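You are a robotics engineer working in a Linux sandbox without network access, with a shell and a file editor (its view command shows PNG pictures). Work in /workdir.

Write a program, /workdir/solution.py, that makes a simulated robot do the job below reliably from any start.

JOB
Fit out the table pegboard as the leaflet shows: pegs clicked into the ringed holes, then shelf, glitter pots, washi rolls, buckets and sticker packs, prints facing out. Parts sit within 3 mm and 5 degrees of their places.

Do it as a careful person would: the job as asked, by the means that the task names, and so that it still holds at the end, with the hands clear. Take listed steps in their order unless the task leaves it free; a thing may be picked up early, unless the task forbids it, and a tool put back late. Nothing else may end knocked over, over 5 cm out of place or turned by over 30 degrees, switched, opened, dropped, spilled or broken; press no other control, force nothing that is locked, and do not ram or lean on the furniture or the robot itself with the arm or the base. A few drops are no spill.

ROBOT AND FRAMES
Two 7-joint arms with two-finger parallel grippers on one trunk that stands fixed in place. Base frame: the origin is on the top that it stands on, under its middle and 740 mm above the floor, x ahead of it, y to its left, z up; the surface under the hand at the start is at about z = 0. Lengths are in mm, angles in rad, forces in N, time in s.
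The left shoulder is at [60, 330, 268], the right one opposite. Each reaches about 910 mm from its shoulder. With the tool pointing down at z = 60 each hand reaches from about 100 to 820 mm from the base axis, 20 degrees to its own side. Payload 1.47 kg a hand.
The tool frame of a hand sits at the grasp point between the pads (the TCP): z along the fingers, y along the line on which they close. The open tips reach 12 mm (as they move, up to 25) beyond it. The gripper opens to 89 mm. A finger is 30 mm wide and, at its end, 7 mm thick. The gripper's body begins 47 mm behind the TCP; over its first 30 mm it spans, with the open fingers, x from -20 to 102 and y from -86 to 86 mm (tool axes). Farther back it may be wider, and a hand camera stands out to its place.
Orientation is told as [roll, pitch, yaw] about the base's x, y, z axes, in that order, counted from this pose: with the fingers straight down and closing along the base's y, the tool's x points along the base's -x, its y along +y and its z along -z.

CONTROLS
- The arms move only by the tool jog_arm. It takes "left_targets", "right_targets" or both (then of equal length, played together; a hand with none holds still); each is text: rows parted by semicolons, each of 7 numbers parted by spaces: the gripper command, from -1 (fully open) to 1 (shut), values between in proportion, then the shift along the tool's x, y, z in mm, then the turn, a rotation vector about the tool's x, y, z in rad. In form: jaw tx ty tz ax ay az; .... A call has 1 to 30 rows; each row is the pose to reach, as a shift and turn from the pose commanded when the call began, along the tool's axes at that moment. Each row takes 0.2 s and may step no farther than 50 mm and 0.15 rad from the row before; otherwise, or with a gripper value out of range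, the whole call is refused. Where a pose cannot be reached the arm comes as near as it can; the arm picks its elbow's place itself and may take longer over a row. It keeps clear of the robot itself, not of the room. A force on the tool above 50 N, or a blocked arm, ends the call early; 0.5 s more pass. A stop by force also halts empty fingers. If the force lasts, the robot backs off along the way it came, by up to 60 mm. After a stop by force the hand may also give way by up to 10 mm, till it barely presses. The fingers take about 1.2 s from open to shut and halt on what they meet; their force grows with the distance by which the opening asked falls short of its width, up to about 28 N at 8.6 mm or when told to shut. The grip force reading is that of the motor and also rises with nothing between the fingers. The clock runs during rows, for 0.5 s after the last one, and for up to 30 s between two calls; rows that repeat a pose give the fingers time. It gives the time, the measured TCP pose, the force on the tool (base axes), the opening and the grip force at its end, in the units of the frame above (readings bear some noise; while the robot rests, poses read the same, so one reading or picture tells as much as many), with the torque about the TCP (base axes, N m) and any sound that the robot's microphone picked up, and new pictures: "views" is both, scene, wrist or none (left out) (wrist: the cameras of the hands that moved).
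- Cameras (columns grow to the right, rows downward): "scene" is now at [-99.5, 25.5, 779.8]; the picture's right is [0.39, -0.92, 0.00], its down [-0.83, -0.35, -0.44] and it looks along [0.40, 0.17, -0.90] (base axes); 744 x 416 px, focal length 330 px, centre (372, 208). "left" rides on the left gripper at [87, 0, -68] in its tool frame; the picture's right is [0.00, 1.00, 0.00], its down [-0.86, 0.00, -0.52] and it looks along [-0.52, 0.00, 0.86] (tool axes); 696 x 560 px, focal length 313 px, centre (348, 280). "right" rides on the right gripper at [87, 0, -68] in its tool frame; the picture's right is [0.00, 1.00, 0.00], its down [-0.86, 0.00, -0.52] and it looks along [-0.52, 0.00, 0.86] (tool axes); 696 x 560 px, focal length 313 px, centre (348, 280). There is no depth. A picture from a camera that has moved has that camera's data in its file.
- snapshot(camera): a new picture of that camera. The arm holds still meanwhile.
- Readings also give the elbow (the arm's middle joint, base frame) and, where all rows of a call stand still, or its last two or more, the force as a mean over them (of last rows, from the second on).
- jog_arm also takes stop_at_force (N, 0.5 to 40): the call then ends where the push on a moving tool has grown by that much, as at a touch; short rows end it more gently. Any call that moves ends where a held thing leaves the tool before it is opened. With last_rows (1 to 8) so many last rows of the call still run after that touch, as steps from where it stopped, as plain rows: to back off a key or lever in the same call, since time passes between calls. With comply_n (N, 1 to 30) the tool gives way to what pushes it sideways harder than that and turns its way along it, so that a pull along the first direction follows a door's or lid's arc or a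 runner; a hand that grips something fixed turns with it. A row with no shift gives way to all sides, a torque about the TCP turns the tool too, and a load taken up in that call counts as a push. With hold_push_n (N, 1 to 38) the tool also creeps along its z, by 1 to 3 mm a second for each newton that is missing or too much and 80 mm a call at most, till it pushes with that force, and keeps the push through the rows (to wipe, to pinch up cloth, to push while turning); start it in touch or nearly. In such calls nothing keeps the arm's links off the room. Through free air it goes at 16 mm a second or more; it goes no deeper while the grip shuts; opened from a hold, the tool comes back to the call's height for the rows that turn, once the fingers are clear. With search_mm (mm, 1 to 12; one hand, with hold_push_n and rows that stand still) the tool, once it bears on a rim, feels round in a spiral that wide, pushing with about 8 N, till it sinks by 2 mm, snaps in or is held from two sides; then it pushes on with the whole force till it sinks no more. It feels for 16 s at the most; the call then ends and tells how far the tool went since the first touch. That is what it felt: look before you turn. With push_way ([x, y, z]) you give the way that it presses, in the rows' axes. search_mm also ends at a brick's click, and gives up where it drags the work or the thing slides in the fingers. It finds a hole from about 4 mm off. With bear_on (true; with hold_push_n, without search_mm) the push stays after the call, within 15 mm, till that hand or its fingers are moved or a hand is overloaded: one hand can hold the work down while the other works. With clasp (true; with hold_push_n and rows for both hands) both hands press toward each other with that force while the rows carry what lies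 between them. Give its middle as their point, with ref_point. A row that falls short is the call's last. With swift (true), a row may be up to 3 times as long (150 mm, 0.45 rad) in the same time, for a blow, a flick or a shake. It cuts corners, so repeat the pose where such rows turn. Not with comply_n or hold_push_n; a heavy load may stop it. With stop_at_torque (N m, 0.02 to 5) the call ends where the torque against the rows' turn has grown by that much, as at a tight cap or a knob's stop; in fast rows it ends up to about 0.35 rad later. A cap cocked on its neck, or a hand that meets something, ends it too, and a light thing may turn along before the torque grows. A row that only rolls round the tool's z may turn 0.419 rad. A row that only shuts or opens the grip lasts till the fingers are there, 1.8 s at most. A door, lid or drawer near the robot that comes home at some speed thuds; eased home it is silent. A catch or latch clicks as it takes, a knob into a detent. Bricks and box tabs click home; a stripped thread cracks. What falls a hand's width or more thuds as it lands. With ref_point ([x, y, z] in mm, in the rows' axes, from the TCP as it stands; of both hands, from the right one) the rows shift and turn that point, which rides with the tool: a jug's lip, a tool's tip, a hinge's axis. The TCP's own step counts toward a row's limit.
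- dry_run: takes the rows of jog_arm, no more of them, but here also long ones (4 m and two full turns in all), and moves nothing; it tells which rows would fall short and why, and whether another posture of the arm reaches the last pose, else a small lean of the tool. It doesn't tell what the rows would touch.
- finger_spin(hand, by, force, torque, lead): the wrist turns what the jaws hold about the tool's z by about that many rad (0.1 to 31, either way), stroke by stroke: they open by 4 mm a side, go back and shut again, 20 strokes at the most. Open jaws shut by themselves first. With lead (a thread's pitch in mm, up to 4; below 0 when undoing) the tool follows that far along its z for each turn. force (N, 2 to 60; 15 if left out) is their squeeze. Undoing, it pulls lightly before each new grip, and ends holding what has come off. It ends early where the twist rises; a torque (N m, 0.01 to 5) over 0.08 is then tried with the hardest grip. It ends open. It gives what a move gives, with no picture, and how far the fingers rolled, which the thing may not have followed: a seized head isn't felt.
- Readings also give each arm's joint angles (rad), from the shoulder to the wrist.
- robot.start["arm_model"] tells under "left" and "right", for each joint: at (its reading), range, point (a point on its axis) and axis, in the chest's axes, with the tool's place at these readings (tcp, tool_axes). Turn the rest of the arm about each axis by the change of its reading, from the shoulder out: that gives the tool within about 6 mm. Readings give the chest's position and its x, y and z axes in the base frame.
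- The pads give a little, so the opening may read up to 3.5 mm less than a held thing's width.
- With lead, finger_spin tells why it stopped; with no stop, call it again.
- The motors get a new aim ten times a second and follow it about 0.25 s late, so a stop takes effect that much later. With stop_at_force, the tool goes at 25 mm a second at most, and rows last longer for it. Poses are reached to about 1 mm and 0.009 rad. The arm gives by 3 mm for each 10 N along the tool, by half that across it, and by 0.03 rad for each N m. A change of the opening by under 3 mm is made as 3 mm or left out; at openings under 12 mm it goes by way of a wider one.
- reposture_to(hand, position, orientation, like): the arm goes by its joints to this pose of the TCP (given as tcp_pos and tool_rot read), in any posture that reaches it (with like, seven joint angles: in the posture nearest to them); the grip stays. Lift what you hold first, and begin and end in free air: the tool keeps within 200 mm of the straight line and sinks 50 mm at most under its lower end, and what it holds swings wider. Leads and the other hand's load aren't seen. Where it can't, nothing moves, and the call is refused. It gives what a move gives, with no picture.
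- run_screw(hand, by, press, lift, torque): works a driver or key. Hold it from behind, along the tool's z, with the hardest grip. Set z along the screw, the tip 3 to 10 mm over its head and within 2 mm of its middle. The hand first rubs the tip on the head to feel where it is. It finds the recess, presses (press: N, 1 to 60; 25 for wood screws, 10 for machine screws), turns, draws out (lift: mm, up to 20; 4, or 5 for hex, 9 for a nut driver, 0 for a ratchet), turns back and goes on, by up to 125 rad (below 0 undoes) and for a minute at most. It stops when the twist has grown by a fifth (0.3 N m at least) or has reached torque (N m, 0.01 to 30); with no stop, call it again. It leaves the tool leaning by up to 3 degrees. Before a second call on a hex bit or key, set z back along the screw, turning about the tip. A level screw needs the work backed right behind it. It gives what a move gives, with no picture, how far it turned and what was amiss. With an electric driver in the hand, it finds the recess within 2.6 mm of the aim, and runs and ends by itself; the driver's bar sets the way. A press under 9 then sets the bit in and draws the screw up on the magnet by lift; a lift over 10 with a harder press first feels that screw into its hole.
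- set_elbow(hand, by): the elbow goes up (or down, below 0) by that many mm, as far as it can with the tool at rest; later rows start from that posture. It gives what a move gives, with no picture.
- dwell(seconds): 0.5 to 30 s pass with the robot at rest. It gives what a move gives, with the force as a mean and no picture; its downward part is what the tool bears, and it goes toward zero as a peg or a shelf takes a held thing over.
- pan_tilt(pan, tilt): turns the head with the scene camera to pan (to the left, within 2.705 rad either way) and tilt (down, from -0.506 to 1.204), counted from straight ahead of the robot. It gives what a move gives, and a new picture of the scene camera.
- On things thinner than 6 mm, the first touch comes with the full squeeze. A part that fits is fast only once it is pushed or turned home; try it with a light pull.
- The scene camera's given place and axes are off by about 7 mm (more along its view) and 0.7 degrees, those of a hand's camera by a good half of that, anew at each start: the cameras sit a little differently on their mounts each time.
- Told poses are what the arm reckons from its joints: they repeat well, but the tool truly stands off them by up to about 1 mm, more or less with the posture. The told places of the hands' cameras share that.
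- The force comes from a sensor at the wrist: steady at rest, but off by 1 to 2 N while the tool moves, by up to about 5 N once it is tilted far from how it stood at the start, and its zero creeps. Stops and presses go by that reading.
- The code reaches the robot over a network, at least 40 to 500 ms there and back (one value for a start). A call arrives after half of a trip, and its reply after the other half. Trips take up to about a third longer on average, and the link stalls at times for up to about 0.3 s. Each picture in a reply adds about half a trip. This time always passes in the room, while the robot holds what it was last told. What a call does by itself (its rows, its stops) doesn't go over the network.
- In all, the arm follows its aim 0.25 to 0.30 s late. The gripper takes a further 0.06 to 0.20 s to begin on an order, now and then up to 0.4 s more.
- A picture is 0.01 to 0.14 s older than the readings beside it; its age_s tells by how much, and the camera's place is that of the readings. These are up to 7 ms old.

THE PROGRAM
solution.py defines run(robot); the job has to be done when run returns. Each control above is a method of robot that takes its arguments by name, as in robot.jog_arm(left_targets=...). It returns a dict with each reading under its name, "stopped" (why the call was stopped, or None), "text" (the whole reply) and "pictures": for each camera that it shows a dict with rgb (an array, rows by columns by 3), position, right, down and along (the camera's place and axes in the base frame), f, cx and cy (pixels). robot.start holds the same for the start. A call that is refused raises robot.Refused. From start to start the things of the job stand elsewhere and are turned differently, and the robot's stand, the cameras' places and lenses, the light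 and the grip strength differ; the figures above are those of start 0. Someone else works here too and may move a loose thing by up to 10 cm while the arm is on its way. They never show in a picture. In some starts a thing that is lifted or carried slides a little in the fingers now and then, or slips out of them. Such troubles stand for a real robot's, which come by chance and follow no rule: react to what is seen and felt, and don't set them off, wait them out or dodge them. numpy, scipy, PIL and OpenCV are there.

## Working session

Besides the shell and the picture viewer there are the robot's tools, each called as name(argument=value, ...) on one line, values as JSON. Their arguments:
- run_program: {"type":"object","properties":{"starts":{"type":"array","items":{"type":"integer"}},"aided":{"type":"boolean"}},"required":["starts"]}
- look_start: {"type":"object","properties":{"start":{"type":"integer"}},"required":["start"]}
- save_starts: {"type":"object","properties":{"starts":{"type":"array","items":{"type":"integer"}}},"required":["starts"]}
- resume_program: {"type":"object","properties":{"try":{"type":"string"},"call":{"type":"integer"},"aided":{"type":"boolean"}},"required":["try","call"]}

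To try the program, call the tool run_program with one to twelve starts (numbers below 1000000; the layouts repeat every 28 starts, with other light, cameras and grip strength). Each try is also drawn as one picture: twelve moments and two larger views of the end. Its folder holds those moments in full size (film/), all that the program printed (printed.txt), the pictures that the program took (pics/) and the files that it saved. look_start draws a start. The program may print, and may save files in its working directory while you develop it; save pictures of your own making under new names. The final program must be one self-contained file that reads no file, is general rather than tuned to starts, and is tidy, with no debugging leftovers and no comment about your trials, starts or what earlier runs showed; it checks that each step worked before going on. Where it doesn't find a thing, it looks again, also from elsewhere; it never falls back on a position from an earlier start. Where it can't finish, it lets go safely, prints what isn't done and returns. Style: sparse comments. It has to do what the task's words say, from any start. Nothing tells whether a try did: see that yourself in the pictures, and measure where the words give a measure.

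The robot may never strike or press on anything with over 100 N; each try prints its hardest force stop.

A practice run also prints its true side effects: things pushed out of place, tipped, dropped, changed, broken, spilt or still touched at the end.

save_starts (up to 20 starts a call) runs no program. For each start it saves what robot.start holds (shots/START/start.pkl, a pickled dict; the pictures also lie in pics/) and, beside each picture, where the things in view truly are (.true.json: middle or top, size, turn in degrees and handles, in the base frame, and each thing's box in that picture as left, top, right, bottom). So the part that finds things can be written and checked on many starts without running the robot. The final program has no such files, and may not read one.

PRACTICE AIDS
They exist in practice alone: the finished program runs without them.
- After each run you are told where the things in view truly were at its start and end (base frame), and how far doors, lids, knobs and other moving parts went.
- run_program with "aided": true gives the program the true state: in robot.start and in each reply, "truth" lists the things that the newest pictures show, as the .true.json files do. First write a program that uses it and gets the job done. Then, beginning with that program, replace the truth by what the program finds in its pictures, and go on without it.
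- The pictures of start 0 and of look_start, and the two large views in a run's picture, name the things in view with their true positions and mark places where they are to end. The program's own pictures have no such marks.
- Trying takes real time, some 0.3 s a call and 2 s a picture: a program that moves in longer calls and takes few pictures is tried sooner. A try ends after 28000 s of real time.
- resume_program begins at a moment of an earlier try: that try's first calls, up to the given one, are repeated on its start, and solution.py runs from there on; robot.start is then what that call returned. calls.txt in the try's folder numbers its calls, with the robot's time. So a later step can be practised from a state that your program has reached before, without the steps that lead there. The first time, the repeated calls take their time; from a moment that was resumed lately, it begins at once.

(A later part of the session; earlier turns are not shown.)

```bash
cd /workdir && cat parts/10_geom.py parts/20_arm.py parts/30_rig.py
```

```text
"""Fits out the table pegboard: pegs, shelf, glitter pots, washi rolls, buckets and sticker packs."""
import itertools
import warnings
from collections import namedtuple

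import cv2
import numpy as np
from scipy.sparse.csgraph import dijkstra
from scipy.spatial.transform import Rotation

HANDS = ("left", "right")
OTHER = {"left": "right", "right": "left"}
SIDE = {"left": 1.0, "right": -1.0}
X, Y, Z = np.eye(3)
DEG = np.pi / 180
norm = np.linalg.norm


class Trouble(Exception):
    """A step did not work; it may be tried again."""


class Refusal(Trouble):
    pass


# ---------------------------------------------------------------- poses (4 x 4, mm)

def unit(v):
    return np.asarray(v, float) / (norm(v, axis=-1, keepdims=True) + 1e-12)


def heading(angle):
    return np.array([np.cos(angle), np.sin(angle), 0.0])


def shift(v):
    T = np.eye(4)
    T[:3, 3] = v
    return T


def turn(rotvec):
    T = np.eye(4)
    T[:3, :3] = cv2.Rodrigues(np.array(rotvec, float))[0]
    return T


def frame(origin, z, x):
    z = unit(z)
    x = unit(x - z * np.dot(x, z))
    T = shift(origin)
    T[:3, :3] = np.stack([x, np.cross(z, x), z], 1)
    return T


def inv(T):
    out = np.eye(4)
    out[:3, :3] = T[:3, :3].T
    out[:3, 3] = -T[:3, :3].T @ T[:3, 3]
    return out


def apply(T, points):
    return np.asarray(points, float) @ np.swapaxes(T[..., :3, :3], -1, -2) + (T[..., None, :3, 3] if T.ndim > 2 else T[:3, 3])


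def rotvec_of(T):
    return Rotation.from_matrix(T[..., :3, :3]).as_rotvec()


def angle_between(a, b):
    return float(np.arccos(np.clip(np.dot(unit(a), unit(b)), -1, 1)))


def gap(A, B):
    return float(norm(A[:3, 3] - B[:3, 3])), float(norm(rotvec_of(inv(A) @ B)))


def blend(A, B, s):
    T = A @ turn(rotvec_of(inv(A) @ B) * s)
    T[:3, 3] = A[:3, 3] * (1 - s) + B[:3, 3] * s
    return T


def line(poses, step=12.0, twist=0.08):
    out = [poses[0]]
    for A, B in zip(poses, poses[1:]):
        d, a = gap(A, B)
        n = max(1, int(np.ceil(max(d / step, a / twist))))
        out += [blend(A, B, (i + 1) / n) for i in range(n)]
    return np.array(out)


def wrap(angle, period=2 * np.pi):
    return (angle + period / 2) % period - period / 2


# ---------------------------------------------------------------- arm model

SHOULDER = {h: np.array([60.0, 330.0 * SIDE[h], 268.0]) for h in HANDS}
JOINT_SIGN = {"left": np.array([-1.0, 1, -1, 1, -1, 1, -1]), "right": np.ones(7)}
JOINT_LOW = np.array([-3.054, -2.024, -3.054, -0.052, -3.054, -1.0, -3.054])
JOINT_HIGH = np.array([3.054, 2.059, 3.054, 2.96, 3.054, 3.106, 3.054])
UPPER_ARM, FOREARM, WRIST = np.array([[52.5, 0, 293.0], [-77.5, 0, 342.5], [-76.0, 0, 246.8]])
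FLANGE = np.diag([-1.0, -1.0, 1.0])
FULL_OPEN = 89.0
FINGERTIP = 25.0

UPPER_BALLS = np.array([[0, 0, 90, 62], [0, 0, 170, 60], [20, 0, 235, 66], [52.5, 0, 293, 82]], float)
KEEP_OUT = np.array([[52.5 * f, 0, 293 * f, 124] for f in np.linspace(0, 1, 6)])
FORE_BALLS = np.array([[-55, 0, 65, 64], [-77.5, 0, 135, 54], [-77.5, 0, 190, 54], [-77.5, 0, 245, 62],
                       [-77.5, 0, 295, 68], [-77.5, 0, 342.5, 70]], float)
WRIST_BALLS = np.array([[-38, 0, 0, 52], [-76, 0, 0, 52], [-76, 0, 45, 52], [-76, 0, 80, 48]], float)


def about(axis, angle):
    angle = np.asarray(angle, float)
    i, j = (axis + 1) % 3, (axis + 2) % 3
    R = np.zeros(angle.shape + (3, 3))
    R[..., axis, axis] = 1
    R[..., i, i] = R[..., j, j] = np.cos(angle)
    R[..., j, i] = np.sin(angle)
    R[..., i, j] = -np.sin(angle)
    return R


def links(hand, q):
    """Frames of the upper arm, forearm, wrist and tool."""
    q = np.asarray(q, float) * JOINT_SIGN[hand]
    F = np.zeros((4,) + q.shape[:-1] + (4, 4))
    F[..., 3, 3] = 1
    R, P = F[..., :3, :3], F[..., :3, 3]
    R[0] = about(2, q[..., 0]) @ about(1, q[..., 1]) @ about(2, q[..., 2])
    R[1] = R[0] @ about(1, q[..., 3])
    R[2] = R[1] @ about(2, q[..., 4]) @ about(1, q[..., 5])
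    R[3] = R[2] @ about(2, q[..., 6]) @ FLANGE
    P[0] = SHOULDER[hand]
    for i, link in enumerate((UPPER_ARM, FOREARM, WRIST)):
        P[i + 1] = P[i] + R[i] @ link
    return F


def jacobian(hand, Q):
    F = links(hand, Q)
    R, P = F[..., :3, :3], F[..., :3, 3]
    second = about(2, Q[:, 0] * JOINT_SIGN[hand][0])[:, :, 1]
    axes = np.stack([second * 0 + Z, second, R[0, :, :, 2], R[0, :, :, 1], R[1, :, :, 2], R[2, :, :, 1], R[2, :, :, 2]], 1)
    axes = axes * JOINT_SIGN[hand][:, None]
    lever = P[3][:, None] - np.swapaxes(P[[0, 0, 0, 1, 2, 2, 3]], 0, 1)
    return np.swapaxes(np.concatenate([np.cross(axes, lever) / 1000, axes], 2), 1, 2), F[3]


def joint_room(Q):
    return np.minimum(Q - JOINT_LOW, JOINT_HIGH - Q).min(-1)


def postures(hand, T, count=60):
    """Joint angles that reach T, sampled over the last joint."""
    q7 = np.linspace(JOINT_LOW[6], JOINT_HIGH[6], count)
    R6 = T[:3, :3] @ FLANGE @ about(2, -q7)
    reach = T[:3, 3] - R6 @ WRIST - SHOULDER[hand]
    a, b = norm(UPPER_ARM), norm(FOREARM)
    bend = ((reach ** 2).sum(1) - a * a - b * b) / (2 * a * b)
    q4 = np.arccos(np.clip(bend, -1, 1)) + np.arcsin(UPPER_ARM[0] / a) - np.arcsin(FOREARM[0] / b)
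    in4 = about(1, -q4) @ UPPER_ARM + FOREARM
    in6 = np.einsum("nji,nj->ni", R6, reach)
    sine = -in6[:, 1] / in4[:, 0]
    ok = (abs(bend) < 0.96) & (abs(sine) < 1)
    q7, R6, q4, in4, in6, sine = (v[ok] for v in (q7, R6, q4, in4, in6, sine))
    found = []
    for q5 in (np.arcsin(sine), wrap(np.pi - np.arcsin(sine))):
        q6 = wrap(np.arctan2(in4[:, 0] * np.cos(q5), in4[:, 2]) - np.arctan2(in6[:, 0], in6[:, 2]))
        R = R6 @ about(1, -q6) @ about(2, -q5) @ about(1, -q4)
        for s in (1, -1):
            found.append(np.stack([np.arctan2(s * R[:, 1, 2], s * R[:, 0, 2]), s * np.arccos(np.clip(R[:, 2, 2], -1, 1)),
                                   np.arctan2(s * R[:, 2, 1], -s * R[:, 2, 0]), q4, q5, q6, q7], 1))
    Q = np.vstack(found) * JOINT_SIGN[hand]
    return Q[joint_room(Q) > 0.1]


def follow(hand, Q, path):
    """Postures along a tool path when the joints move least, from each of Q, and how far each gets."""
    Q, track, good = np.array(Q, float), [], []
    least = np.minimum(joint_room(Q) - 0.01, 0.06)
    for goal in path:
        ok = True
        for _ in range(2):
            J, T = jacobian(hand, Q)
            error = np.hstack([(goal[:3, 3] - T[:, :3, 3]) / 1000, rotvec_of(goal[:3, :3] @ np.swapaxes(T[:, :3, :3], 1, 2))])
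            Jt = np.swapaxes(J, 1, 2)
            step = (Jt @ np.linalg.solve(J @ Jt + 1e-6 * np.eye(6), error[..., None]))[..., 0]
            Q = Q + np.clip(step, -0.5, 0.5)
            ok = ok & (abs(step).max(1) < 0.4)
        good.append(ok & (joint_room(Q) > least) & (norm(error[:, :3], axis=1) < 0.004) & (Q[:, 3] > 0.6))
        track.append(Q)
    return np.stack(track, 1), np.logical_and.accumulate(np.stack(good, 1), 1)


def hand_balls(opening):
    """The gripper as balls (x, y, z, radius) in the tool frame."""
    tip = np.interp(opening, [40, 58, 75, 89], [FINGERTIP, 22, 17.5, 12])
    half = opening / 2
    knuckle = np.array([np.interp(opening, [0, 22, 58, 89], v) for v in ([43, 53, 67, 78], [-45, -50, -57, -67])])
    pivot = np.array([half + 9, tip - 45])
    balls = []
    for s in (1, -1):
        balls += [(x, s * (half + 3.5), tip - d, 3.5) for x in (-12, -6, 0, 6, 12) for d in (3, 9)]
        balls += [(x, s * (half + 6.5), tip - d, 6.5) for x in (-9, 0, 9) for d in (17, 26, 35)]
        for f in (0, 0.35, 0.7, 1):
            y, z = pivot + (knuckle - pivot) * f
            balls += [(x, s * y, z, 9) for x in (-6, 6)]
        balls += [(x, s * y, -56, 10) for x in (-12, 7, 25) for y in (14, 42)]
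        balls += [(6, s * 24, -78, 31), (2, s * 17, -110, 38), (0, s * 13, -140, 39)]
        balls += [(-50, s * 7, z, 14) for z in (-89, -108)]
    balls += [(92, 0, -78, 21), (70, 0, -92, 9), (55, 0, -102, 9)]
    return np.array(balls, float)


def placed(T, balls):
    centres = apply(T, balls[:, :3])
    return np.concatenate([centres, np.broadcast_to(balls[:, 3:], centres.shape[:-1] + (1,))], -1)


def arm_balls(F):
    return [placed(T, balls) for T, balls in zip(F, (UPPER_BALLS, FORE_BALLS, WRIST_BALLS))]


def ball_gap(a, b):
    return (norm(a[..., :, None, :3] - b[..., None, :, :3], axis=-1) - a[..., :, None, 3] - b[..., None, :, 3]).min((-1, -2))


def box(T, size):
    return T, np.array(size, float) / 2, False


def drum(T, diameter, height):
    return T, np.array([diameter, diameter, height], float) / 2, True


def clearance(balls, solids):
    """Least distance from a set of balls (or each of several sets) to boxes and drums."""
    least = np.full(balls.shape[:-2], 200.0)
    low, high = (balls[..., :3] - balls[..., 3:]).reshape(-1, 3).min(0), (balls[..., :3] + balls[..., 3:]).reshape(-1, 3).max(0)
    for T, half, is_round in solids:
        extent = abs(T[:3, :3]) @ half + 60
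        if (T[:3, 3] - extent > high).any() or (T[:3, 3] + extent < low).any():
            continue
        local = (balls[..., :3] - T[:3, 3]) @ T[:3, :3]
        a, b, c = local[..., 0], local[..., 1], abs(local[..., 2]) - half[2]
        if is_round:
            a = b = np.sqrt(a * a + b * b) - half[0]
            outside = np.maximum(a, 0) ** 2 + np.maximum(c, 0) ** 2
        else:
            a, b = abs(a) - half[0], abs(b) - half[1]
            outside = np.maximum(a, 0) ** 2 + np.maximum(b, 0) ** 2 + np.maximum(c, 0) ** 2
        distance = np.sqrt(outside) + np.minimum(np.maximum(np.maximum(a, b), c), 0)
        least = np.minimum(least, (distance - balls[..., 3]).min(-1))
    return least


# ---------------------------------------------------------------- moving

LEVEL_TOOL = np.diag([-1.0, 1.0, -1.0])
COLUMN = {h: drum(shift(SHOULDER[h] * (1, 1, 0) + 165 * Z), 128, 330) for h in HANDS}
TRUNK = [drum(shift(150 * Z), 96, 300), box(shift((-85, 0, 530)), (230, 90, 660))]
TABLE = box(shift(-100 * Z), (4000, 4000, 200))
CLUTTER = box(shift(-50 * Z), (4000, 4000, 200))
PARK = {h: np.array([1.3 * SIDE[h], -0.15, 0, 1.55, 0, 1.7, 0]) * JOINT_SIGN[h] for h in HANDS}
JOINT_COST = np.array([1.0, 1.2, 0.9, 0.8, 0.6, 0.7, 0.35])
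JOINT_SPREAD = np.array([1.0, 0.8, 1.0, 0.8, 1.2, 1.0, 1.2])
ROOM, STRIDE, TWIST = 20.0, 36.0, 0.12
NO_LOAD = np.zeros((0, 4))
Move = namedtuple("Move", "cost hand index path first last")


class Rig:
    """The robot together with a model of the room; plans and makes moves that keep clear."""

    def __init__(self, robot):
        self.robot = robot
        self.now = robot.start
        self.solids = {"floors": [TABLE]}
        self.asked = dict.fromkeys(HANDS, FULL_OPEN)
        self.load = dict.fromkeys(HANDS, NO_LOAD)
        self.random = np.random.default_rng(0)

    def call(self, control, **arguments):
        try:
            reply = getattr(self.robot, control)(**arguments)
        except self.robot.Refused as refusal:
            raise Refusal(f"{control} was refused: {refusal}") from None
        self.now = {**self.now, **reply}
        return reply

    def tool(self, hand):
        T = shift(self.now[hand + "_tcp_pos"])
        T[:3, :3] = Rotation.from_euler("xyz", self.now[hand + "_tool_rot"]).as_matrix() @ LEVEL_TOOL
        return T

    def joints(self, hand):
        return np.array(self.now[hand + "_joint angles"])

    def opening(self, hand):
        return self.now[hand + "_opening"]

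    def force(self, hand):
        return np.array(self.now[hand + "_contact_force"])

    def room(self, ignore=()):
        return [solid for name, group in self.solids.items() if name not in ignore for solid in group]

    def tool_balls(self, hand):
        return np.vstack([hand_balls(self.opening(hand)), self.load[hand]])

    def body(self, hand, q=None, balls=None):
        F = links(hand, self.joints(hand) if q is None else q)
        return np.vstack(arm_balls(F) + [placed(F[3], self.tool_balls(hand) if balls is None else balls)])

    def barred(self, hand, q=None, balls=None):
        """The room that an arm denies the other: the controller keeps a wide berth of the upper arm."""
        q = self.joints(hand) if q is None else q
        return np.vstack([self.body(hand, q, balls), placed(links(hand, q)[0], KEEP_OUT)])

    def hand_room(self, poses, balls, ignore=()):
        """Clearance of the hand at each pose; it may come close to what things stand on."""
        balls = placed(np.asarray(poses), balls)
        room = clearance(balls, self.room((*ignore, "floors")) + TRUNK + list(COLUMN.values()))
        return np.where(clearance(balls, self.solids["floors"]) > 0.4, room, -1)

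    def arm_room(self, hand, Q, balls, other=None):
        """Clearance of the links from the room, and of the whole arm from the rest of the robot."""
        F = links(hand, Q)
        upper, fore, wrist = arm_balls(F)
        tool = placed(F[3], balls)
        lower = np.concatenate([fore[..., 2:, :], wrist], -2)
        whole = np.concatenate([upper[..., 1:, :], fore, wrist], -2)
        least = np.minimum(clearance(whole, self.room() + TRUNK + [COLUMN[OTHER[hand]]]), clearance(fore, [CLUTTER]))
        least = np.minimum(least, clearance(lower, [COLUMN[hand]]) + 12)
        least = np.minimum(least, ball_gap(np.concatenate([wrist, tool[..., ::2, :]], -2), upper) + 5)
        least = np.minimum(least, ball_gap(tool[..., ::2, :], fore[..., :4, :]) + 10)
        other = self.barred(OTHER[hand]) if other is None else other
        mine = np.concatenate([whole, tool], -2)
        flat = mine.reshape(-1, 4)
        near = ((other[:, :3] > flat[:, :3].min(0) - 240) & (other[:, :3] < flat[:, :3].max(0) + 240)).all(1)
        if near.any():
            least = np.minimum(least, ball_gap(mine, other[near]) - 5)
        return least

    @staticmethod
    def strain(hand, Q, near):
        """How awkward each posture is, and how far from the posture near."""
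        J = jacobian(hand, Q)[0]
        nimble = np.sqrt(np.maximum(np.linalg.eigvalsh(J @ np.swapaxes(J, 1, 2))[:, 0], 0))
        elbow = links(hand, Q)[1][:, 2, 3]
        return (0.35 * abs(Q - near) @ JOINT_COST + 6 * np.maximum(0.45 - joint_room(Q), 0) + 30 * np.maximum(0.08 - nimble, 0)
                + np.maximum(480 - elbow, 0) / 120 + 0.6 * np.maximum(abs(Q[:, [0, 2, 4]]) - 1.7, 0).sum(1))

    def posture(self, hand, path, balls, near, other=None):
        """(cost, first posture, last posture) of the best way for the arm to take the tool along a path."""
        path = line(path, 30, 0.12)
        Q = postures(hand, path[-1])
        if not len(Q):
            return None
        cost = self.strain(hand, Q, near)
        order = np.argsort(cost)[:40]
        room = self.arm_room(hand, Q[order], balls, other)
        order, room = order[room > 5], room[room > 5]
        if not len(order):
            return None
        cost = cost[order] + np.maximum(30 - room, 0) / 20
        best = np.argsort(cost)[:8]
        tracks, ok = follow(hand, Q[order[best]], path[::-1])
        for track, c in zip(tracks[ok[:, -1]], cost[best][ok[:, -1]]):
            if self.arm_room(hand, track, balls, other).min() > 5:
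                return c + 6 * max(0.3 - joint_room(track).min(), 0), track[-1], track[0]
        return None

    def rate(self, hand, paths, balls, margin, ignore=(), near=None, costs=0.0):
        """For each tool path what its tightness costs, and a guess of its whole cost; infinite where it won't do."""
        near = self.joints(hand) if near is None else near
        reach = norm(paths[..., :3, 3] - 247 * paths[..., :3, 2] - SHOULDER[hand], axis=-1)
        index = np.flatnonzero(((reach < 730) & (reach > 140)).all(1))
        tight, guess = np.full((2, len(paths)), np.inf)
        if len(index):
            room = self.hand_room(paths[index], balls, ignore).min(1)
            tight[index] = np.where(room > margin, np.maximum(margin + 10 - room, 0) / 6, np.inf)
        tight += costs
        for n in np.argsort(tight + np.maximum(reach.max(1) - 520, 0) / 100)[:min(70, np.isfinite(tight).sum())]:
            Q = postures(hand, paths[n, len(paths[n]) // 2], 30)
            if len(Q):
                guess[n] = tight[n] + self.strain(hand, Q, near).min()
        return tight, guess

    def choose(self, hand, paths, balls, margin, ignore=(), near=None, costs=0.0, other=None, tries=5):
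        """The best of several tool paths: clear of the room and easy on the arm."""
        paths, near = np.asarray(paths), self.joints(hand) if near is None else near
        tight, guess = self.rate(hand, paths, balls, margin, ignore, near, costs)
        best, failures = None, 0
        for n in np.argsort(guess)[:np.isfinite(guess).sum()]:
            if failures > tries or best and guess[n] > best.cost - 0.15:
                break
            found = self.hand_room(line(paths[n]), balls, ignore).min() > margin and self.posture(hand, paths[n], balls, near, other)
            if not found:
                failures += 1
            elif best is None or tight[n] + found[0] < best.cost:
                best = Move(tight[n] + found[0], hand, n, paths[n], *found[1:])
        return best

    def can_follow(self, hand, path, balls=None):
        track, ok = follow(hand, self.joints(hand)[None], line([self.tool(hand)] + list(path), 20))
        return bool(ok[0, -1]) and self.arm_room(hand, track[0], self.tool_balls(hand) if balls is None else balls).min() > 0

    def route(self, hand, goal):
        """A short clear way through joint space, in small steps."""
        start, balls, other = self.joints(hand), self.tool_balls(hand), self.barred(OTHER[hand])
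        solids = self.room() + TRUNK + list(COLUMN.values())
        ends = links(hand, np.array([start, goal]))[3]
        rearmost = min(ends[:, 0, 3].min() - 20, 150) if len(self.load[hand]) else -1000

        def room(Q):
            T = links(hand, Q)[3]
            least = np.minimum(clearance(placed(T, balls), solids), self.arm_room(hand, Q, balls, other) + 10)
            return np.where(T[:, 0, 3] < rearmost, -50, least)

        at_ends = np.minimum(room(np.array([start, goal])), ROOM) - 2

        def free(a, b):
            Q = np.linspace(a, b, int(abs(a - b) @ JOINT_COST / 0.05) + 2)
            need = np.minimum(ROOM, np.minimum(at_ends[0] + 25 * abs(Q - start) @ JOINT_COST, at_ends[1] + 25 * abs(Q - goal) @ JOINT_COST))
            return all((room(Q[k::4]) >= need[k::4]).all() for k in (2, 0, 1, 3) if k < len(Q))

        nodes, verdicts = [start, goal], {}
        for spread in (0, 0.25, 0.4, 0.6, 0.8, 1.0, 1.0):
            fresh = []
            if spread:
                for q, T in zip((start, goal), ends):
                    for way in (Z, -T[:3, 2], Z - X, -X, unit(self.random.normal(0, 1, 3)) + Z):
                        track, ok = follow(hand, q[None], [shift(unit(way) * d) @ T for d in (25, 50, 75, 100, 130, 160)])
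                        fresh += list(track[ok][1::2]) if spread < 0.3 else list(track[ok][-1:])
                between = start + (goal - start) * self.random.random((30, 1)) + self.random.normal(0, spread, (30, 7)) * JOINT_SPREAD
                fresh = np.clip(np.vstack(fresh + [between]), JOINT_LOW + 0.12, JOINT_HIGH - 0.12)
                fresh = fresh[fresh[:, 3] > 0.75]
                nodes += list(fresh[room(fresh) > ROOM])
            Q = np.array(nodes)
            places = links(hand, Q)[3][:, :3, 3]
            cost = norm((Q[:, None] - Q) * JOINT_COST, axis=2) + norm(places[:, None] - places, axis=2) / 400 + 0.15
            for (i, j), ok in verdicts.items():
                cost[i, j] = cost[j, i] = cost[i, j] if ok else np.inf
            for _ in range(60):
                lengths, before = dijkstra(cost, indices=1, return_predecessors=True)
                if np.isinf(lengths[0]):
                    break
                chain = [0]
                while chain[-1] != 1:
                    chain.append(before[chain[-1]])
                for i, j in zip(chain, chain[1:]):
                    if (i, j) not in verdicts:
                        verdicts[i, j] = verdicts[j, i] = free(Q[i], Q[j])
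                    if not verdicts[i, j]:
                        cost[i, j] = cost[j, i] = np.inf
                        break
                else:
                    return np.vstack([self.steps(hand, Q[i], Q[j]) for i, j in zip(chain, chain[1:])])
        raise Trouble("no clear way for the arm")

    @staticmethod
    def steps(hand, a, b):
        T = links(hand, np.linspace(a, b, 13))[3]
        distance, angle = np.max([gap(A, B) for A, B in zip(T, T[1:])], 0) * 12
        return np.linspace(a, b, int(max(distance / STRIDE, angle / TWIST, abs(a - b).max() / 0.16)) + 2)[1:]

    def swing_elbow(self, hand, q):
        T = links(hand, q)[3]
        with warnings.catch_warnings():
            warnings.simplefilter("ignore")
            orientation = Rotation.from_matrix(T[:3, :3] @ LEVEL_TOOL).as_euler("xyz")
        self.call("reposture_to", hand=hand, position=T[:3, 3].tolist(), orientation=orientation.tolist(), like=q.tolist())

    def travel(self, hand, goal, end=None):
        """To the posture goal. The tool goes by rows; where the elbow strays from the plan it is set right."""
        balls, way, troubles = self.tool_balls(hand), self.route(hand, goal), 0
        while len(way):
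            path = links(hand, way)[3]
            track, ok = (v[0] for v in follow(hand, self.joints(hand)[None], path))
            stray = abs(track - way).max(1)
            ok &= (stray < 0.55) & (self.arm_room(hand, track, balls) > np.minimum(self.arm_room(hand, way, balls) - 4, 8))
            count = len(way) if ok.all() else int(np.argmin(ok))
            arrives = count == len(way) and stray[-1] < 0.25
            if count and not arrives:
                space = clearance(placed(path[:count], balls), self.room())
                count = int(np.argmax(np.minimum(space, 90) + 200 * stray[:count])) + 1
            if count == len(way) and end is not None:
                path[-1] = end
            if count:
                self.jog(hand, path[:count], step=STRIDE + 5, rest=2 * arrives)
                self.expect(hand, path[count - 1])
            if arrives:
                break
            try:
                self.swing_elbow(hand, way[max(count - 1, 0)])
                self.expect(hand, path[max(count - 1, 0)])
                astray = abs(self.joints(hand) - way[max(count - 1, 0)]).max() > 0.3
            except Refusal:
                astray = True
            troubles += astray
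            if troubles > 3:
                raise Trouble(f"the {hand} arm does not take the posture")
            way = self.route(hand, goal) if astray else way[max(count, 1):]

    def expect(self, hand, T):
        if not self.now["stopped"] and gap(self.tool(hand), T)[0] > 4:
            self.jog(hand, [T], step=15, rest=1)
        distance, angle = gap(self.tool(hand), T)
        if self.now["stopped"] or distance > 6 or angle > 0.06:
            raise Trouble(f"the {hand} arm did not get through ({self.now['stopped']})")

    def parked(self, hand):
        return abs(self.joints(hand) - PARK[hand])[:6].max() < 0.35

    def park(self, hand):
        if not self.parked(hand):
            self.travel(hand, np.r_[PARK[hand][:6], np.clip(self.joints(hand)[6], -2.2, 2.2)])

    def jog(self, hand, path=(), opening=None, step=25.0, rest=0, **options):
        """Take the tool along straight lines through the poses of path, then rest for some rows."""
        if opening is not None:
            self.asked[hand] = float(np.clip(opening, 0, FULL_OPEN))
        jaw = 1 - 2 * self.asked[hand] / FULL_OPEN
        base = self.tool(hand)
        poses = list(line([base] + list(path), step, TWIST + 0.02)[1:])
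        if poses and step > 20:
            poses.insert(-1, blend(([base] + poses)[-2], poses[-1], 0.75))
        poses += (poses[-1:] or [base]) * max(rest, 0 if poses else 1)
        while poses:
            part, poses = [inv(base) @ T for T in poses[:30]], poses[30:]
            rows = ";".join(" ".join(f"{v:.4f}" for v in (jaw, *T[:3, 3], *rotvec_of(T))) for T in part)
            self.call("jog_arm", **{hand + "_targets": rows}, **options)
            if self.now["stopped"]:
                break
            base = base @ part[-1]
        return self.now["stopped"]

    def come_to_rest(self):
        for _ in range(4):
            before = [self.tool(hand) for hand in HANDS]
            self.call("dwell", seconds=0.5)
            if all(d < 0.25 and a < 0.0025 for d, a in map(gap, before, map(self.tool, HANDS))):
                break

    def settle(self, hand, goal, within=0.35):
        for _ in range(3):
            distance, angle = gap(self.tool(hand), goal)
            if distance < within and angle < 0.005:
                break
            self.jog(hand, [goal], step=12, rest=1)
```

```bash
cd /workdir && cat parts/40_shapes.py parts/45_kinds.py parts/50_sight.py
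```

```text
# ---------------------------------------------------------------- shapes

def ring_of(count):
    angles = (np.arange(count) + 0.5) * 2 * np.pi / count
    return np.stack([np.cos(angles), np.sin(angles), 0 * angles], 1)


def columns(*parts):
    parts = [np.atleast_2d(np.array(p, float)) for p in parts]
    return np.hstack([np.broadcast_to(p, (max(map(len, parts)), p.shape[1])) for p in parts])


def rim(centre, radius, count, face=Z, wall=True):
    """Edge samples (point, tangent, the normals on either side) of a level circle."""
    out = ring_of(count)
    return columns(centre + radius * out, np.cross(Z, out), face, out if wall else face)


def edge(a, b, one, other, count):
    a, b = np.array(a, float), np.array(b, float)
    return columns(a + (b - a) * ((np.arange(count) + 0.5) / count)[:, None], unit(b - a), one, other)


def cuboid(size, centre=(0, 0, 0), spacing=8.0):
    half, axes, rows = np.array(size, float) / 2, np.eye(3), []
    for i, s, t in itertools.product(range(3), (1, -1), (1, -1)):
        one, other = s * axes[i - 1], t * axes[i - 2]
        middle = centre + (one + other) * half
        rows.append(edge(middle - axes[i] * half, middle + axes[i] * half, one, other, int(size[i] / spacing + 0.5)))
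    return np.vstack(rows)


def tube(centre, heights, radii):
    """Flank samples (point on the axis, axis, radius, slope) of an upright cylinder or cone."""
    heights, radii = np.array(heights, float), np.broadcast_to(radii, len(heights))
    slope = (radii[-1] - radii[0]) / (heights[-1] - heights[0])
    return columns(centre + heights[:, None] * Z, Z, radii[:, None], slope)


def wall(height, radius, count):
    return columns(height * Z + radius * ring_of(count), ring_of(count))


def moved(T, rows):
    rows = rows.reshape(len(rows), -1, 3) @ T[:3, :3].T
    rows[:, 0] += T[:3, 3]
    return rows.reshape(len(rows), -1)


class Shape:
    """How a kind of thing looks and how much room it takes, in its own frame."""

    def __init__(self, edges, patches, solids=(), tubes=(), rests=(), spacing=6.0, sure=0.5):
        self.edges = np.vstack(edges)
        self.rests, self.spacing, self.sure = rests, spacing, sure
        self.tubes = np.vstack([np.zeros((0, 8)), *tubes])
        self.patches = patches
        self.solids = list(solids)

    def outline(self, eyes):
        """Points and tangents of the outline as seen from each eye, and which of them face it."""
        eyes = eyes[:, None]
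        point, tangent, one, other = np.split(self.edges, 4, 1)
        sight = unit(eyes - point)
        facing = [np.maximum((sight * one).sum(2), (sight * other).sum(2)) > 0.08]
        points, tangents = [np.broadcast_to(point, sight.shape)], [np.broadcast_to(tangent, sight.shape)]
        centre, axis, radius, slope = np.split(self.tubes, [3, 6, 7], 1)
        along = ((eyes - centre) * axis).sum(2, keepdims=True)
        across = eyes - centre - along * axis
        cosine = (radius + slope * along) / (norm(across, axis=2, keepdims=True) + 1e-9)
        for s in (1, -1):
            out = cosine * unit(across) + s * np.sqrt(np.clip(1 - cosine ** 2, 0, 1)) * np.cross(axis, unit(across))
            points.append(centre + radius * out)
            tangents.append(axis + slope * out)
            facing.append(abs(cosine[..., 0]) < 0.8)
        return np.concatenate(points, 1), np.concatenate(tangents, 1), np.concatenate(facing, 1)

    def at(self, pose):
        return [(pose @ T, half, is_round) for T, half, is_round in self.solids]

    def balls(self):
        rows = []
        for T, half, is_round in self.solids:
            radius = np.clip(half.min(), 5, 15)
            inner = np.maximum(half - radius, 0)
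            grid = np.array(list(itertools.product(*(np.linspace(-h, h, int(np.ceil(h / radius)) + 1) for h in inner))))
            if is_round:
                grid[:, :2] *= np.minimum(1, inner[0] / (norm(grid[:, :2], axis=1, keepdims=True) + 1e-9))
            rows.append(columns(apply(T, grid), radius * 1.2))
        return np.vstack(rows)


# The board's frame sits on its face at the middle hole of the lowest row: x into it, y left, z up.
PITCH, LOWEST_ROW = 70.0, 100.0
RINGED = [(0, 0), (1, 0), (2, 0), (4, 1), (6, 1), (0, 2), (2, 2), (4, 3), (6, 3)]
OUT_OF_BOARD = frame((0, 0, 0), -X, Z)


def hole(column, row):
    return np.array([0.0, (3 - column) * PITCH, row * PITCH])


def board_shape():
    edges, patches = [], {"teal": [], "dark": [], "yellow": [], "white": []}
    for place in itertools.product(range(7), range(4)):
        T = shift(hole(*place)) @ OUT_OF_BOARD
        edges.append(moved(T, rim(0 * Z, 11.2 if place in RINGED else 6.15, 12, wall=False)))
        if place in RINGED:
            patches["teal"].append(moved(T, columns(8.7 * ring_of(4), Z)))
        else:
            patches["dark"].append(moved(T, columns(0 * Z, Z)))
        patches["yellow" if place[1] % 2 else "white"].append(moved(T, columns(26 * ring_of(4), Z)))
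    solids = [box(shift((150, 0, 77.5)), (303, 526, 357))] + [box(shift((14, s * 252, -94)), (150, 34, 13)) for s in (1, -1)]
    return Shape(edges, {name: np.vstack(rows) for name, rows in patches.items()}, solids)


BOARD = board_shape()
BOARD_AFAR = Shape([BOARD.edges], {"dark": columns([hole(*place) for place in itertools.product(range(7), range(4))], -X),
                                   "yellow": BOARD.patches["yellow"], "white": BOARD.patches["white"],
                                   **{f"{name} end {s}": columns([(0, s * y, z) for y in ys for z in (55, 85, 195, 225)], -X)
                                      for name, ys in (("yellow", (190, 230)), ("other", (256,))) for s in (1, -1)}})
BACK_WALL = box(shift((460, 0, 400)), (600, 4000, 2000))
LEAFLET = box(shift((-72, -525, -100)) @ turn(Y * 30 * DEG) @ shift((100, 0, 165)), (204, 470, 350))
CLOTHES = box(shift((-330, -900, -100)), (520, 860, 110))



Grasp = namedtuple("Grasp", "pose width gape cost")
DOWN = frame((0, 0, 0), -Z, X)
ON_SIDE, OVER = turn(Y * np.pi / 2), turn(X * np.pi)


def spins(count):
    return np.array([turn(Z * 2 * np.pi * k / count) for k in range(count)])


def grasps(points, tilts, bite, width, gape, cost=0.0, turns=(0, 180), axes=np.eye(4)):
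    """The tool comes down the z of axes, tilted about the line on which it closes; its tips pass each point by bite."""
    tip = np.interp(width, [40, 58, 75], [FINGERTIP, 22, 17.5])
    return [Grasp(shift(p) @ axes @ turn(Z * a * DEG) @ turn(Y * t * DEG) @ DOWN @ shift((bite - tip) * Z), width, gape, cost)
            for p, t, a in itertools.product(points, tilts, turns)]


def both(*values):
    return [s * v for v in values for s in ((1, -1) if v else (1,))]


def resting(height, pose=np.eye(4), yaws=1, period=360):
    return [turn(Z * k * period / yaws * DEG) @ shift(height * Z) @ pose for k in range(yaws)]


class Kind(Shape):
    """A shape that can be handled: its grasps, its like poses, the ways it can rest and its way onto the board."""

    def __init__(self, edges, patches, solids, tubes=(), rests=(), spacing=6.0, sure=0.6, stands=None, lean=np.eye(4), **handling):
        super().__init__(edges, patches, solids, tubes, rests, spacing, sure)
        self.stands, self.lean = stands or rests, lean
        self.load = self.balls()
        self.grasps, self.twins, self.falls, self.entry, self.lift = (handling[key] for key in ("grasps", "twins", "falls", "entry", "lift"))


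def points_on(xs, ys, zs, normal):
    return columns(np.array(list(itertools.product(xs, ys, zs)), float), normal)


def rectangle(length, width, height, count):
    corners = [(a * length / 2, b * width / 2, height) for a, b in ((1, 1), (-1, 1), (-1, -1), (1, -1))]
    return np.vstack([edge(corners[i - 1], corners[i], Z, Z, count) for i in range(4)])


def handle(count):
    angles = np.linspace(0.2, np.pi - 0.2, count)
    centres = np.stack([28 * np.cos(angles), 0 * angles, 10 + 36.5 * np.sin(angles)], 1)
    return columns(centres, unit(np.stack([-28 * np.sin(angles), 0 * angles, 36.5 * np.cos(angles)], 1)), 1.5, 0)


TRAY_FLOOR, TRAY_INSIDE = 6.0, np.array([135.0, 125.0])
TRAY = Shape([rectangle(270, 250, 12.5, 16), rectangle(278, 258, 12.5, 8)],
             {"grey": points_on((-122, -60, 0, 60, 122), (-112, -55, 0, 55, 112), [TRAY_FLOOR], Z),
              "bare": np.vstack([points_on(both(149), (-90, 0, 90), [0], Z), points_on((-90, 0, 90), both(139), [0], Z)])},
             [box(shift((x, 0, 6)), (5, 259, 13.5)) for x in both(137)] + [box(shift((0, y, 6)), (279, 5, 13.5)) for y in both(127)],
             rests=resting(0, yaws=24, period=180), spacing=16)
SOCKETS = points_on((-45, 0, 45), (-45, 0, 45), [0], Z)[:, :3]
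BLOCK = Shape([rectangle(120, 120, 17, 14)],
              {"wood": points_on(both(22, 55), both(22, 55), [17], Z),
               "grey": np.vstack([points_on(both(68), (-30, 0, 30), [17], Z), points_on((-30, 0, 30), both(68), [17], Z)])},
              [box(shift(8.5 * Z), (120, 120, 18))], rests=resting(0, yaws=9, period=90), spacing=10, sure=0.65)
RACK = Shape([moved(shift(y * Y), rectangle(200, 8.5, 18, 14)[np.r_[14:28, 42:56, 7, 35]]) for y in both(7.75)],
             {"wood": points_on(np.linspace(-94, 94, 11), both(7.75), [18], Z),
              "grey": points_on(both(0, 45, 90), both(22), [18], Z)},
             [box(shift(9 * Z), (200, 25, 19))], rests=resting(0, yaws=30, period=180), spacing=8)

PEG = Kind(
    [rim(s * 42.5 * Z, 5.5, 8, s * Z) for s in (1, -1)],
    {"own": np.vstack([wall(h, 6, 6) for h in (-36, -18, 0, 18, 36)])},
    [drum(np.eye(4), 12, 85)], [tube(0 * Z, np.linspace(-38, 38, 16), 6)],
    grasps=grasps([22.5 * Z], both(25), 17, 12, 28, 0, [0]) + grasps([22.5 * Z], both(15, 35), 17, 12, 28, 0.3, [0]),
    twins=spins(24), rests=[], sure=0.45, falls=resting(6, ON_SIDE, 24, 180) + resting(42.5),
    entry=[(-34, 0, 0)], lift=95)

POT = Kind(
    [rim(22 * Z, 15, 24), rim(-22 * Z, 15, 16, -Z)],
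    {"own": np.vstack([columns(s * 22 * Z + 9 * ring_of(5), s * Z) for s in (1, -1)] + [wall(h, 15, 8) for h in (-10, 12)]),
     "other": np.vstack([columns(h * Z + 36 * ring_of(8), Z) for h in (0,)])},
    [drum(np.eye(4), 30, 44)], [tube(0 * Z, np.linspace(-18, 18, 7), 15)],
    grasps=grasps([9 * Z], both(35), 10, 30, 43, 0, [0]) + grasps([9 * Z], both(22, 50), 10, 30, 43, 0.3, [0]),
    twins=spins(24), rests=resting(22), falls=resting(15, ON_SIDE, 18, 180),
    entry=[(-25, 0, 30), (0, 0, 15)], lift=60)

ROLL = Kind(
    [rim(s * 7.5 * Z, r, n, s * Z, r > 20) for s in (1, -1) for r, n in ((22, 24), (16.3, 16), (14.5, 16))],
    {"own": np.vstack([columns(s * 7.5 * Z + 19.3 * ring_of(10), s * Z) for s in (1, -1)] + [wall(0, 22, 10)]),
     "core": np.vstack([columns(s * 7.5 * Z + 15.4 * ring_of(12), s * Z) for s in (1, -1)]),
     "other": np.vstack([columns(34 * ring_of(8), s * Z) for s in (1, -1)])},
    [drum(np.eye(4), 44, 15)], [tube(0 * Z, (-3, 3), 22)],
    grasps=grasps([0 * Z], [0], 4.5, 44, 56, 0, [0]) + grasps([0 * Z], both(12), 3, 44, 56, 0.1, [0])
    + grasps([0 * Z], both(24), 1, 44, 56, 0.8, [0]),
    twins=np.vstack([spins(24), OVER @ spins(24)]), rests=resting(7.5), spacing=3.5, falls=resting(22, ON_SIDE, 12, 180),
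    entry=[(-48, 0, 8.5), (0, 0, 6)], lift=55)

BUCKET = Kind(
    [rim(10 * Z, 25.5, 28, wall=False), rim(-48 * Z, 20, 16, -Z)],
    {"own": np.vstack([wall(h, r, 10) for h, r in ((-32, 21.5), (-15, 23), (2, 24.7))] + [columns(10 * Z + 24.8 * ring_of(10), Z)]),
     "dark": columns(10 * Z + 18 * ring_of(8), Z)},
    [drum(shift(-19 * Z), 51, 58), box(shift(29 * Z), (59, 5, 38))], [tube(0 * Z, np.linspace(-42, 4, 8), np.linspace(20.5, 25, 8)), handle(15)],
    grasps=[g._replace(cost=abs(a) / 40 + abs(abs(t) - 55) / 40) for a in (0, *both(15, 30, 45)) for t in both(40, 55, 68)
            for g in grasps([-12 * Z], [t], 11, 48, 70, 0, [90 + a])],
    twins=spins(2), rests=resting(48), spacing=4, sure=0.5, stands=resting(48, yaws=6, period=180), falls=[],
    entry=[(-50, 0, 12), (0, 0, 12)], lift=60)

PACK = Kind(
    [cuboid((62, 4, 95), spacing=6)] + [moved(shift((0, s * 2, 33)) @ turn(-X * s * np.pi / 2), rim(0 * Z, 8.5, 12, wall=False)) for s in (1, -1)],
    {"own": np.vstack([points_on(both(16, 27), [2 * s], (42, 34, 26), s * Y) for s in (1, -1)]
                      + [points_on(both(28.5), [2 * s], (10, -10), s * Y) for s in (1, -1)]),
     "vivid": points_on((0, *both(18.6)), [-2], (2.6, -16), -Y)},
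    [box(np.eye(4), (62, 4, 95))],
    grasps=grasps([(x, 0, 39.5) for x in both(26)], [0], 7, 4, 18) + grasps([(x, 0, 39.5) for x in both(26)], both(12), 6, 4, 18, 0.3),
    twins=spins(1), rests=[], sure=0.45, falls=[],
    lean=shift(41.5 * Z) @ turn(X * 9 * DEG) @ shift(-41.5 * Z), entry=[(-58, 0, 2.5), (0, 0, 2.5)], lift=45)

SHELF = Kind(
    [cuboid((190, 54, 15), (0, 0, 4))] + [rim((x, 0, 11.5), 16, 20, wall=False) for x in (-60, 0, 60)],
    {"own": np.vstack([points_on(both(30, 86), (-19, 0, 19), [11.5], Z), points_on((-60, 0, 60), both(22), [11.5], Z)]
                      + [points_on(both(20, 55, 85), [27 * s], [4], s * Y) for s in (1, -1)]),
     "other": np.vstack([points_on(both(0, 70), both(40), [11.5], Z), points_on(both(108), both(12), [11.5], Z)])},
    [box(shift(4 * Z), (190, 54, 15))] + [box(shift((x, 0, -7.5)), (10, 54, 8)) for x in both(83)],
    grasps=grasps([(x, 0, 4) for x in both(42)], [0, *both(18, 34)], 4.5, 54, 70, turns=[0, 180])
    + [g._replace(cost=abs(t) / 50 + abs(x) / 60) for x in (0, *both(25)) for t in (0, *both(18, 36, 52))
       for g in grasps([(x, 16, 4)], [t], 11, 15, 34, axes=turn(-X * np.pi / 2))],
    twins=spins(2), rests=resting(11.5, yaws=18, period=180), spacing=10, sure=0.67, stands=resting(11.5, yaws=6, period=180), falls=[],
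    entry=[(-60, 0, 16), (0, 0, 14)], lift=60)



# ---------------------------------------------------------------- seeing

# hue and its tolerance in degrees, saturation range, brightness range (white is 1)
COLOURS = {
    "white": (0, 360, 0.0, 0.25, 0.55, 9), "dark": (0, 360, 0.0, 1.1, 0.0, 0.5), "yellow": (48, 14, 0.5, 1.1, 0.4, 9),
    "teal": (165, 30, 0.3, 1.1, 0.12, 9), "grey": (0, 360, 0.0, 0.45, 0.0, 0.6), "bare": (45, 45, 0.0, 0.7, 0.55, 9),
    "wood": (32, 10, 0.25, 0.7, 0.45, 9), "core": (0, 360, 0.0, 0.35, 0.6, 9), "gold": (38, 12, 0.72, 1.1, 0.3, 9),
    "pink": (338, 16, 0.25, 1.1, 0.3, 9), "blue": (218, 20, 0.5, 1.1, 0.2, 9), "black": (0, 360, 0.0, 1.1, 0.0, 0.2),
    "red": (2, 14, 0.45, 1.1, 0.15, 9), "vivid": (0, 360, 0.5, 1.1, 0.2, 9),
}
CELL = 4


def within(value, low, high, soft):
    return np.clip(np.minimum(value - low, high - value) / soft + 1, 0, 1)


def sample(image, uv):
    flat = (uv.reshape(-1, 2) - 0.5).astype(np.float32)
    flat = np.vstack([flat, np.zeros((-len(flat) % 1024 + 1024, 2), np.float32)]).reshape(-1, 1024, 2)
    values = cv2.remap(image, flat, None, cv2.INTER_LINEAR, borderMode=cv2.BORDER_REPLICATE)
    return values.reshape((-1,) + image.shape[2:])[:uv.size // 2].reshape(uv.shape[:-1] + image.shape[2:])


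class View:
    """One picture with the pose of its camera, and what of it the robot hides."""

    def __init__(self, picture, camera, mount, white, body):
        self.camera = camera
        self.told = frame(picture["position"], picture["along"], np.array(picture["right"], float))
        self.pose = self.told @ mount
        self.f, self.centre = picture["f"], np.array([picture["cx"], picture["cy"]], float)
        self.rgb = np.asarray(picture["rgb"])[..., :3]
        self.size = np.array(self.rgb.shape[1::-1])
        smooth = cv2.GaussianBlur(self.rgb.astype(np.float32), (0, 0), 0.7)
        self.slopes = [cv2.Sobel(smooth, cv2.CV_32F, i, 1 - i, ksize=3, scale=0.125) for i in (1, 0)]
        self.level = cv2.GaussianBlur(smooth.max(2), (0, 0), 2.0) + 30
        gx, gy = (g / self.level[..., None] for g in self.slopes)
        xx, xy, yy = (cv2.GaussianBlur((a * b).sum(2), (0, 0), 0.8) for a, b in ((gx, gx), (gx, gy), (gy, gy)))
        self.grain = np.dstack([xx - yy, 2 * xy]) / (xx + yy + 0.03 ** 2)[..., None]
        self.balance(white)
        self.body_depth = self.depth_of(placed(inv(self.pose), body))
        if camera in HANDS:
            self.body_depth[int(0.89 * len(self.body_depth)):] = 0

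    def balance(self, white=None):
        smooth = cv2.GaussianBlur(self.rgb.astype(np.float32), (0, 0), 0.8)
        if white is None:
            least = smooth.min(2)
            white = np.median(smooth[(least > np.percentile(least, 75)) & (least <= np.percentile(least, 92))], 0)
        self.hsv = cv2.cvtColor(smooth / np.float32(white), cv2.COLOR_RGB2HSV)
        self.tints = {}

    def depth_of(self, balls):
        u, v = np.meshgrid(*(np.arange(CELL / 2, n + CELL, CELL) for n in self.size))
        rays = unit(np.dstack([(u - self.centre[0]) / self.f, (v - self.centre[1]) / self.f, np.ones_like(u)])).astype(np.float32)
        balls = balls[(balls[:, 2] > -balls[:, 3] / 2) & (norm(balls[:, :3], axis=1) > balls[:, 3] + 22)].astype(np.float32)
        along = rays @ balls[:, :3].T
        hit = ((balls[:, :3] ** 2).sum(1) - along ** 2 < (balls[:, 3] + 1.5) ** 2) & (along > 0)
        return np.where(hit, along - 25, 1e4).min(2, initial=1e4)

    def tint(self, name):
        if name not in self.tints:
            hue, spread, pale, deep, dim, bright = COLOURS[name]
            h, s, v = np.moveaxis(self.hsv, 2, 0)
            self.tints[name] = (within(wrap(h - hue, 360), -spread, spread, 8) * within(s, pale, deep, 0.1)
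                                * within(v, dim, bright, 0.1)).astype(np.float32)
        return self.tints[name]

    def pixels(self, points):
        return self.centre + self.f * points[..., :2] / np.maximum(points[..., 2:], 1)

    def shows(self, points, uv):
        """Whether points (camera frame) are in the picture and not behind the robot."""
        cell = (np.clip(uv, 0, self.size - 1) / CELL).astype(int)
        inside = (uv > 4).all(-1) & (uv < self.size - 4).all(-1) & (points[..., 2] > 20)
        return inside & (norm(points, axis=-1) < self.body_depth[cell[..., 1], cell[..., 0]])

    def sees(self, points):
        points = apply(inv(self.pose), points)
        return self.shows(points, self.pixels(points))

    def covered(self, points, solids):
        """Whether solids lie between points (base frame) and the camera."""
        if not solids or not len(points):
            return np.zeros(len(points), bool)
        to_eye = self.pose[:3, 3] - points
        along = np.minimum(np.r_[np.arange(6, 120, 5), np.arange(120, 330, 14)], norm(to_eye, axis=1)[:, None] - 25)
        rays = points[:, None] + unit(to_eye)[:, None] * along[..., None]
        return clearance(np.dstack([rays, 0 * along]), solids) < 0

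    def trace(self, shape, T):
        """The outline of a shape at poses T (camera frame): its points, pixels, normals and what is in sight."""
        local, tangents, facing = shape.outline(-np.einsum("nji,nj->ni", T[:, :3, :3], T[:, :3, 3]))
        points = apply(T, local)
        uv = self.pixels(points)
        way = unit(self.pixels(points + tangents @ np.swapaxes(T[:, :3, :3], 1, 2)) - uv)
        return local, points, uv, way[..., ::-1] * (1, -1), facing & self.shows(points, uv)

    def outline_match(self, shape, poses, solids=()):
        _, points, uv, normal, seen = self.trace(shape, inv(self.pose) @ poses)
        if solids:
            seen &= ~self.covered(apply(self.pose, points[0]), solids)
        grain = sample(self.grain, uv)
        match = grain[..., 0] * (normal[..., 0] ** 2 - normal[..., 1] ** 2) + 2 * grain[..., 1] * normal.prod(-1)
        return np.array([(np.maximum(match, 0) ** 2 * seen).mean(1), seen.mean(1)])

    def colour_match(self, shape, colour, poses, solids=()):
        """For each of the shape's colours, how much of it is right and how much is in sight."""
        T, sums = inv(self.pose) @ poses, []
        for label, rows in shape.patches.items():
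            name, points = label.split()[0], apply(T, rows[:, :3])
            uv = self.pixels(points)
            seen = self.shows(points, uv) & (np.einsum("nij,pj,npi->np", T[:, :3, :3], rows[:, 3:], unit(points), optimize=True) < -0.25)
            if solids:
                seen &= ~self.covered(apply(self.pose, points[0]), solids)
            match = sample(self.tint(colour if name in ("own", "other") else name), uv)
            sums.append([((1 - match if name == "other" else match) * seen).mean(1), seen.mean(1)])
        return np.array(sums)

    def edge_offsets(self, uv, normal, reach):
        """How far along each normal the likeliest edge lies (pixels), and how clear it is."""
        steps = np.linspace(-1, 1, 21)
        way = normal[..., ::-1] * (1, -1)
        at = uv[:, None, None] + (normal * reach[:, None])[:, None, None] * steps[:, None, None] + way[:, None, None] * [[-1.3], [0], [1.3]]
        slope = sum(sample(g, at).mean(2) * normal[:, i, None, None] for i, g in enumerate(self.slopes))
        slope = norm(slope, axis=2)
        strength = slope / sample(self.level, uv)[:, None]
        strength = strength / (strength + 0.03)
        peaks = (slope[:, 1:-1] >= slope[:, :-2]) & (slope[:, 1:-1] > slope[:, 2:])
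        merit = peaks * strength[:, 1:-1] ** 2 * np.exp(-steps[1:-1] ** 2)
        n, k = np.arange(len(uv)), merit.argmax(1) + 1
        before, top, after = slope[n, k - 1], slope[n, k], slope[n, k + 1]
        fraction = np.clip(0.5 * (before - after) / (before - 2 * top + after - 1e-9), -0.5, 0.5)
        return (steps[k] + fraction * 0.1) * reach, strength[n, k] ** 2 * peaks.any(1)


def nudge(x):
    return shift(x[:3]) @ turn(x[3:])


def adjust(sights, sigma, reaches, solids=(), guesses=()):
    """Values x, spread by sigma about zero, that lay outlines on edges.

    A sight is (view, shape, x -> pose in the camera); guesses are poses at which to seek the first edges.
    """
    sigma = np.array(sigma, float)
    x, hidden = np.zeros(len(sigma)), {}
    for reach in reaches:
        rows = []
        for n, (view, shape, place) in enumerate(sights):
            T = place(x * sigma)
            local, points, uv, normal, seen = (v[0] for v in view.trace(shape, (guesses[n] if guesses else T)[None]))
            if n not in hidden:
                hidden[n] = view.covered(apply(view.pose, points), solids)
            local, points, uv, normal = (v[seen & ~hidden[n]] for v in (local, points, uv, normal))
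            if len(uv) < 4:
                continue
            span = np.maximum(reach * view.f / points[:, 2], 2.0)
            offset, clear = view.edge_offsets(uv, normal, span)
            here = view.pixels(apply(T, local))
            slopes = [((view.pixels(apply(place((x + d) * sigma), local)) - here) * normal).sum(1) * 100 for d in np.eye(len(x)) / 100]
            rows.append(np.column_stack([offset + ((uv - here) * normal).sum(1), clear * min(1, 120 / len(uv)), span, *slopes]))
        if not rows:
            break
        rows = np.vstack(rows)
        offset, clear, span, J = *rows[:, :3].T, rows[:, 3:]
        step = 0 * x
        for scale in (100, 1, 0.5) if guesses else (0.6, 0.4, 0.3, 0.25):
            weight = clear / (1 + ((offset - J @ step) / (scale * span)) ** 2) ** 2
            step = np.linalg.solve(J.T * weight @ J + np.eye(len(x)), J.T * weight @ offset - x)
        x, guesses = x + step, ()
    return x * sigma


def fit(shape, pose, views, sigma, axes=np.eye(4), reaches=(5, 3, 1.5, 0.8, 0.8), solids=()):
    """The pose near the given one that suits the views best; sigma is its spread along and about the given axes."""
    pivot = shift(pose[:3, 3] - axes[:3, 3]) @ axes

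    def changed(x):
        return pivot @ nudge(x) @ inv(pivot) @ pose

    sights = [(view, shape, lambda x, view=view: inv(view.pose) @ changed(x)) for view in views]
    return changed(adjust(sights, sigma, reaches, solids))


def likeness(shape, colour, poses, views, outline=True, solids=()):
    """How well a thing at each pose explains the views, by its colours and its outline: 0 to 1."""
    scores = []
    for some in np.array_split(poses, len(poses) // 4000 + 1):
        right, seen = np.swapaxes(sum(view.colour_match(shape, colour, some, solids) for view in views), 0, 1)
        score = ((right + 0.01) / (seen + 0.03)).prod(0) ** (1 / len(right))
        if outline:
            right, seen = sum(view.outline_match(shape, some, solids) for view in views)
            score = np.sqrt(score * right / (seen + 0.04))
        scores.append(score)
    return np.concatenate(scores)


def jitter(poses, sigma, copies, random, axes=np.eye(4)):
    poses = np.repeat(poses, copies, 0)
    noise = random.normal(0, 1, (len(poses), 6)) * sigma
    noise[::copies] = 0
    poses[:, :3, 3] += noise[:, :3] @ axes[:3, :3].T
    poses[:, :3, :3] = Rotation.from_rotvec(noise[:, 3:] @ axes[:3, :3].T).as_matrix() @ poses[:, :3, :3]
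    return poses


def locate(shape, colour, seeds, views, sigma, axes=np.eye(4), solids=(), count=3):
    """The likeliest poses near any of the seeds, as (likeness, pose), best first."""
    random, sigma = np.random.default_rng(0), np.array(sigma, float)
    poses = seeds[np.argsort(-likeness(shape, colour, seeds, views, False))[:900]]
    for keep, scale in ((150, 0.6), (60, 0.3), (200, 0)):
        poses = poses[np.argsort(-likeness(shape, colour, poses, views))[:keep]]
        if scale:
            poses = jitter(poses, sigma * scale, 6, random, axes)
    found = []
    while len(poses) and len(found) < count:
        pose = fit(shape, poses[0], views, sigma, axes, (3, 2, 1.2, 0.8, 0.8), solids)
        found.append((likeness(shape, colour, pose[None], views, True, solids)[0], pose))
        apart = norm(apply(poses, shape.edges[::7, :3]).mean(1) - apply(poses[0], shape.edges[::7, :3]).mean(0), axis=1)
        poses = poses[apart > 8]
    return sorted(found, key=lambda f: -f[0])


def spread_over(xs, ys, zs, yaws, rest=np.eye(4)):
    grid = np.array(list(itertools.product(xs, ys, zs)), float).reshape(-1, 3)
    poses = np.tile(np.array([turn(Z * yaw) @ rest for yaw in yaws]), (len(grid), 1, 1))
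    poses[:, :3, 3] += np.repeat(grid, len(yaws), 0)
    return poses
```

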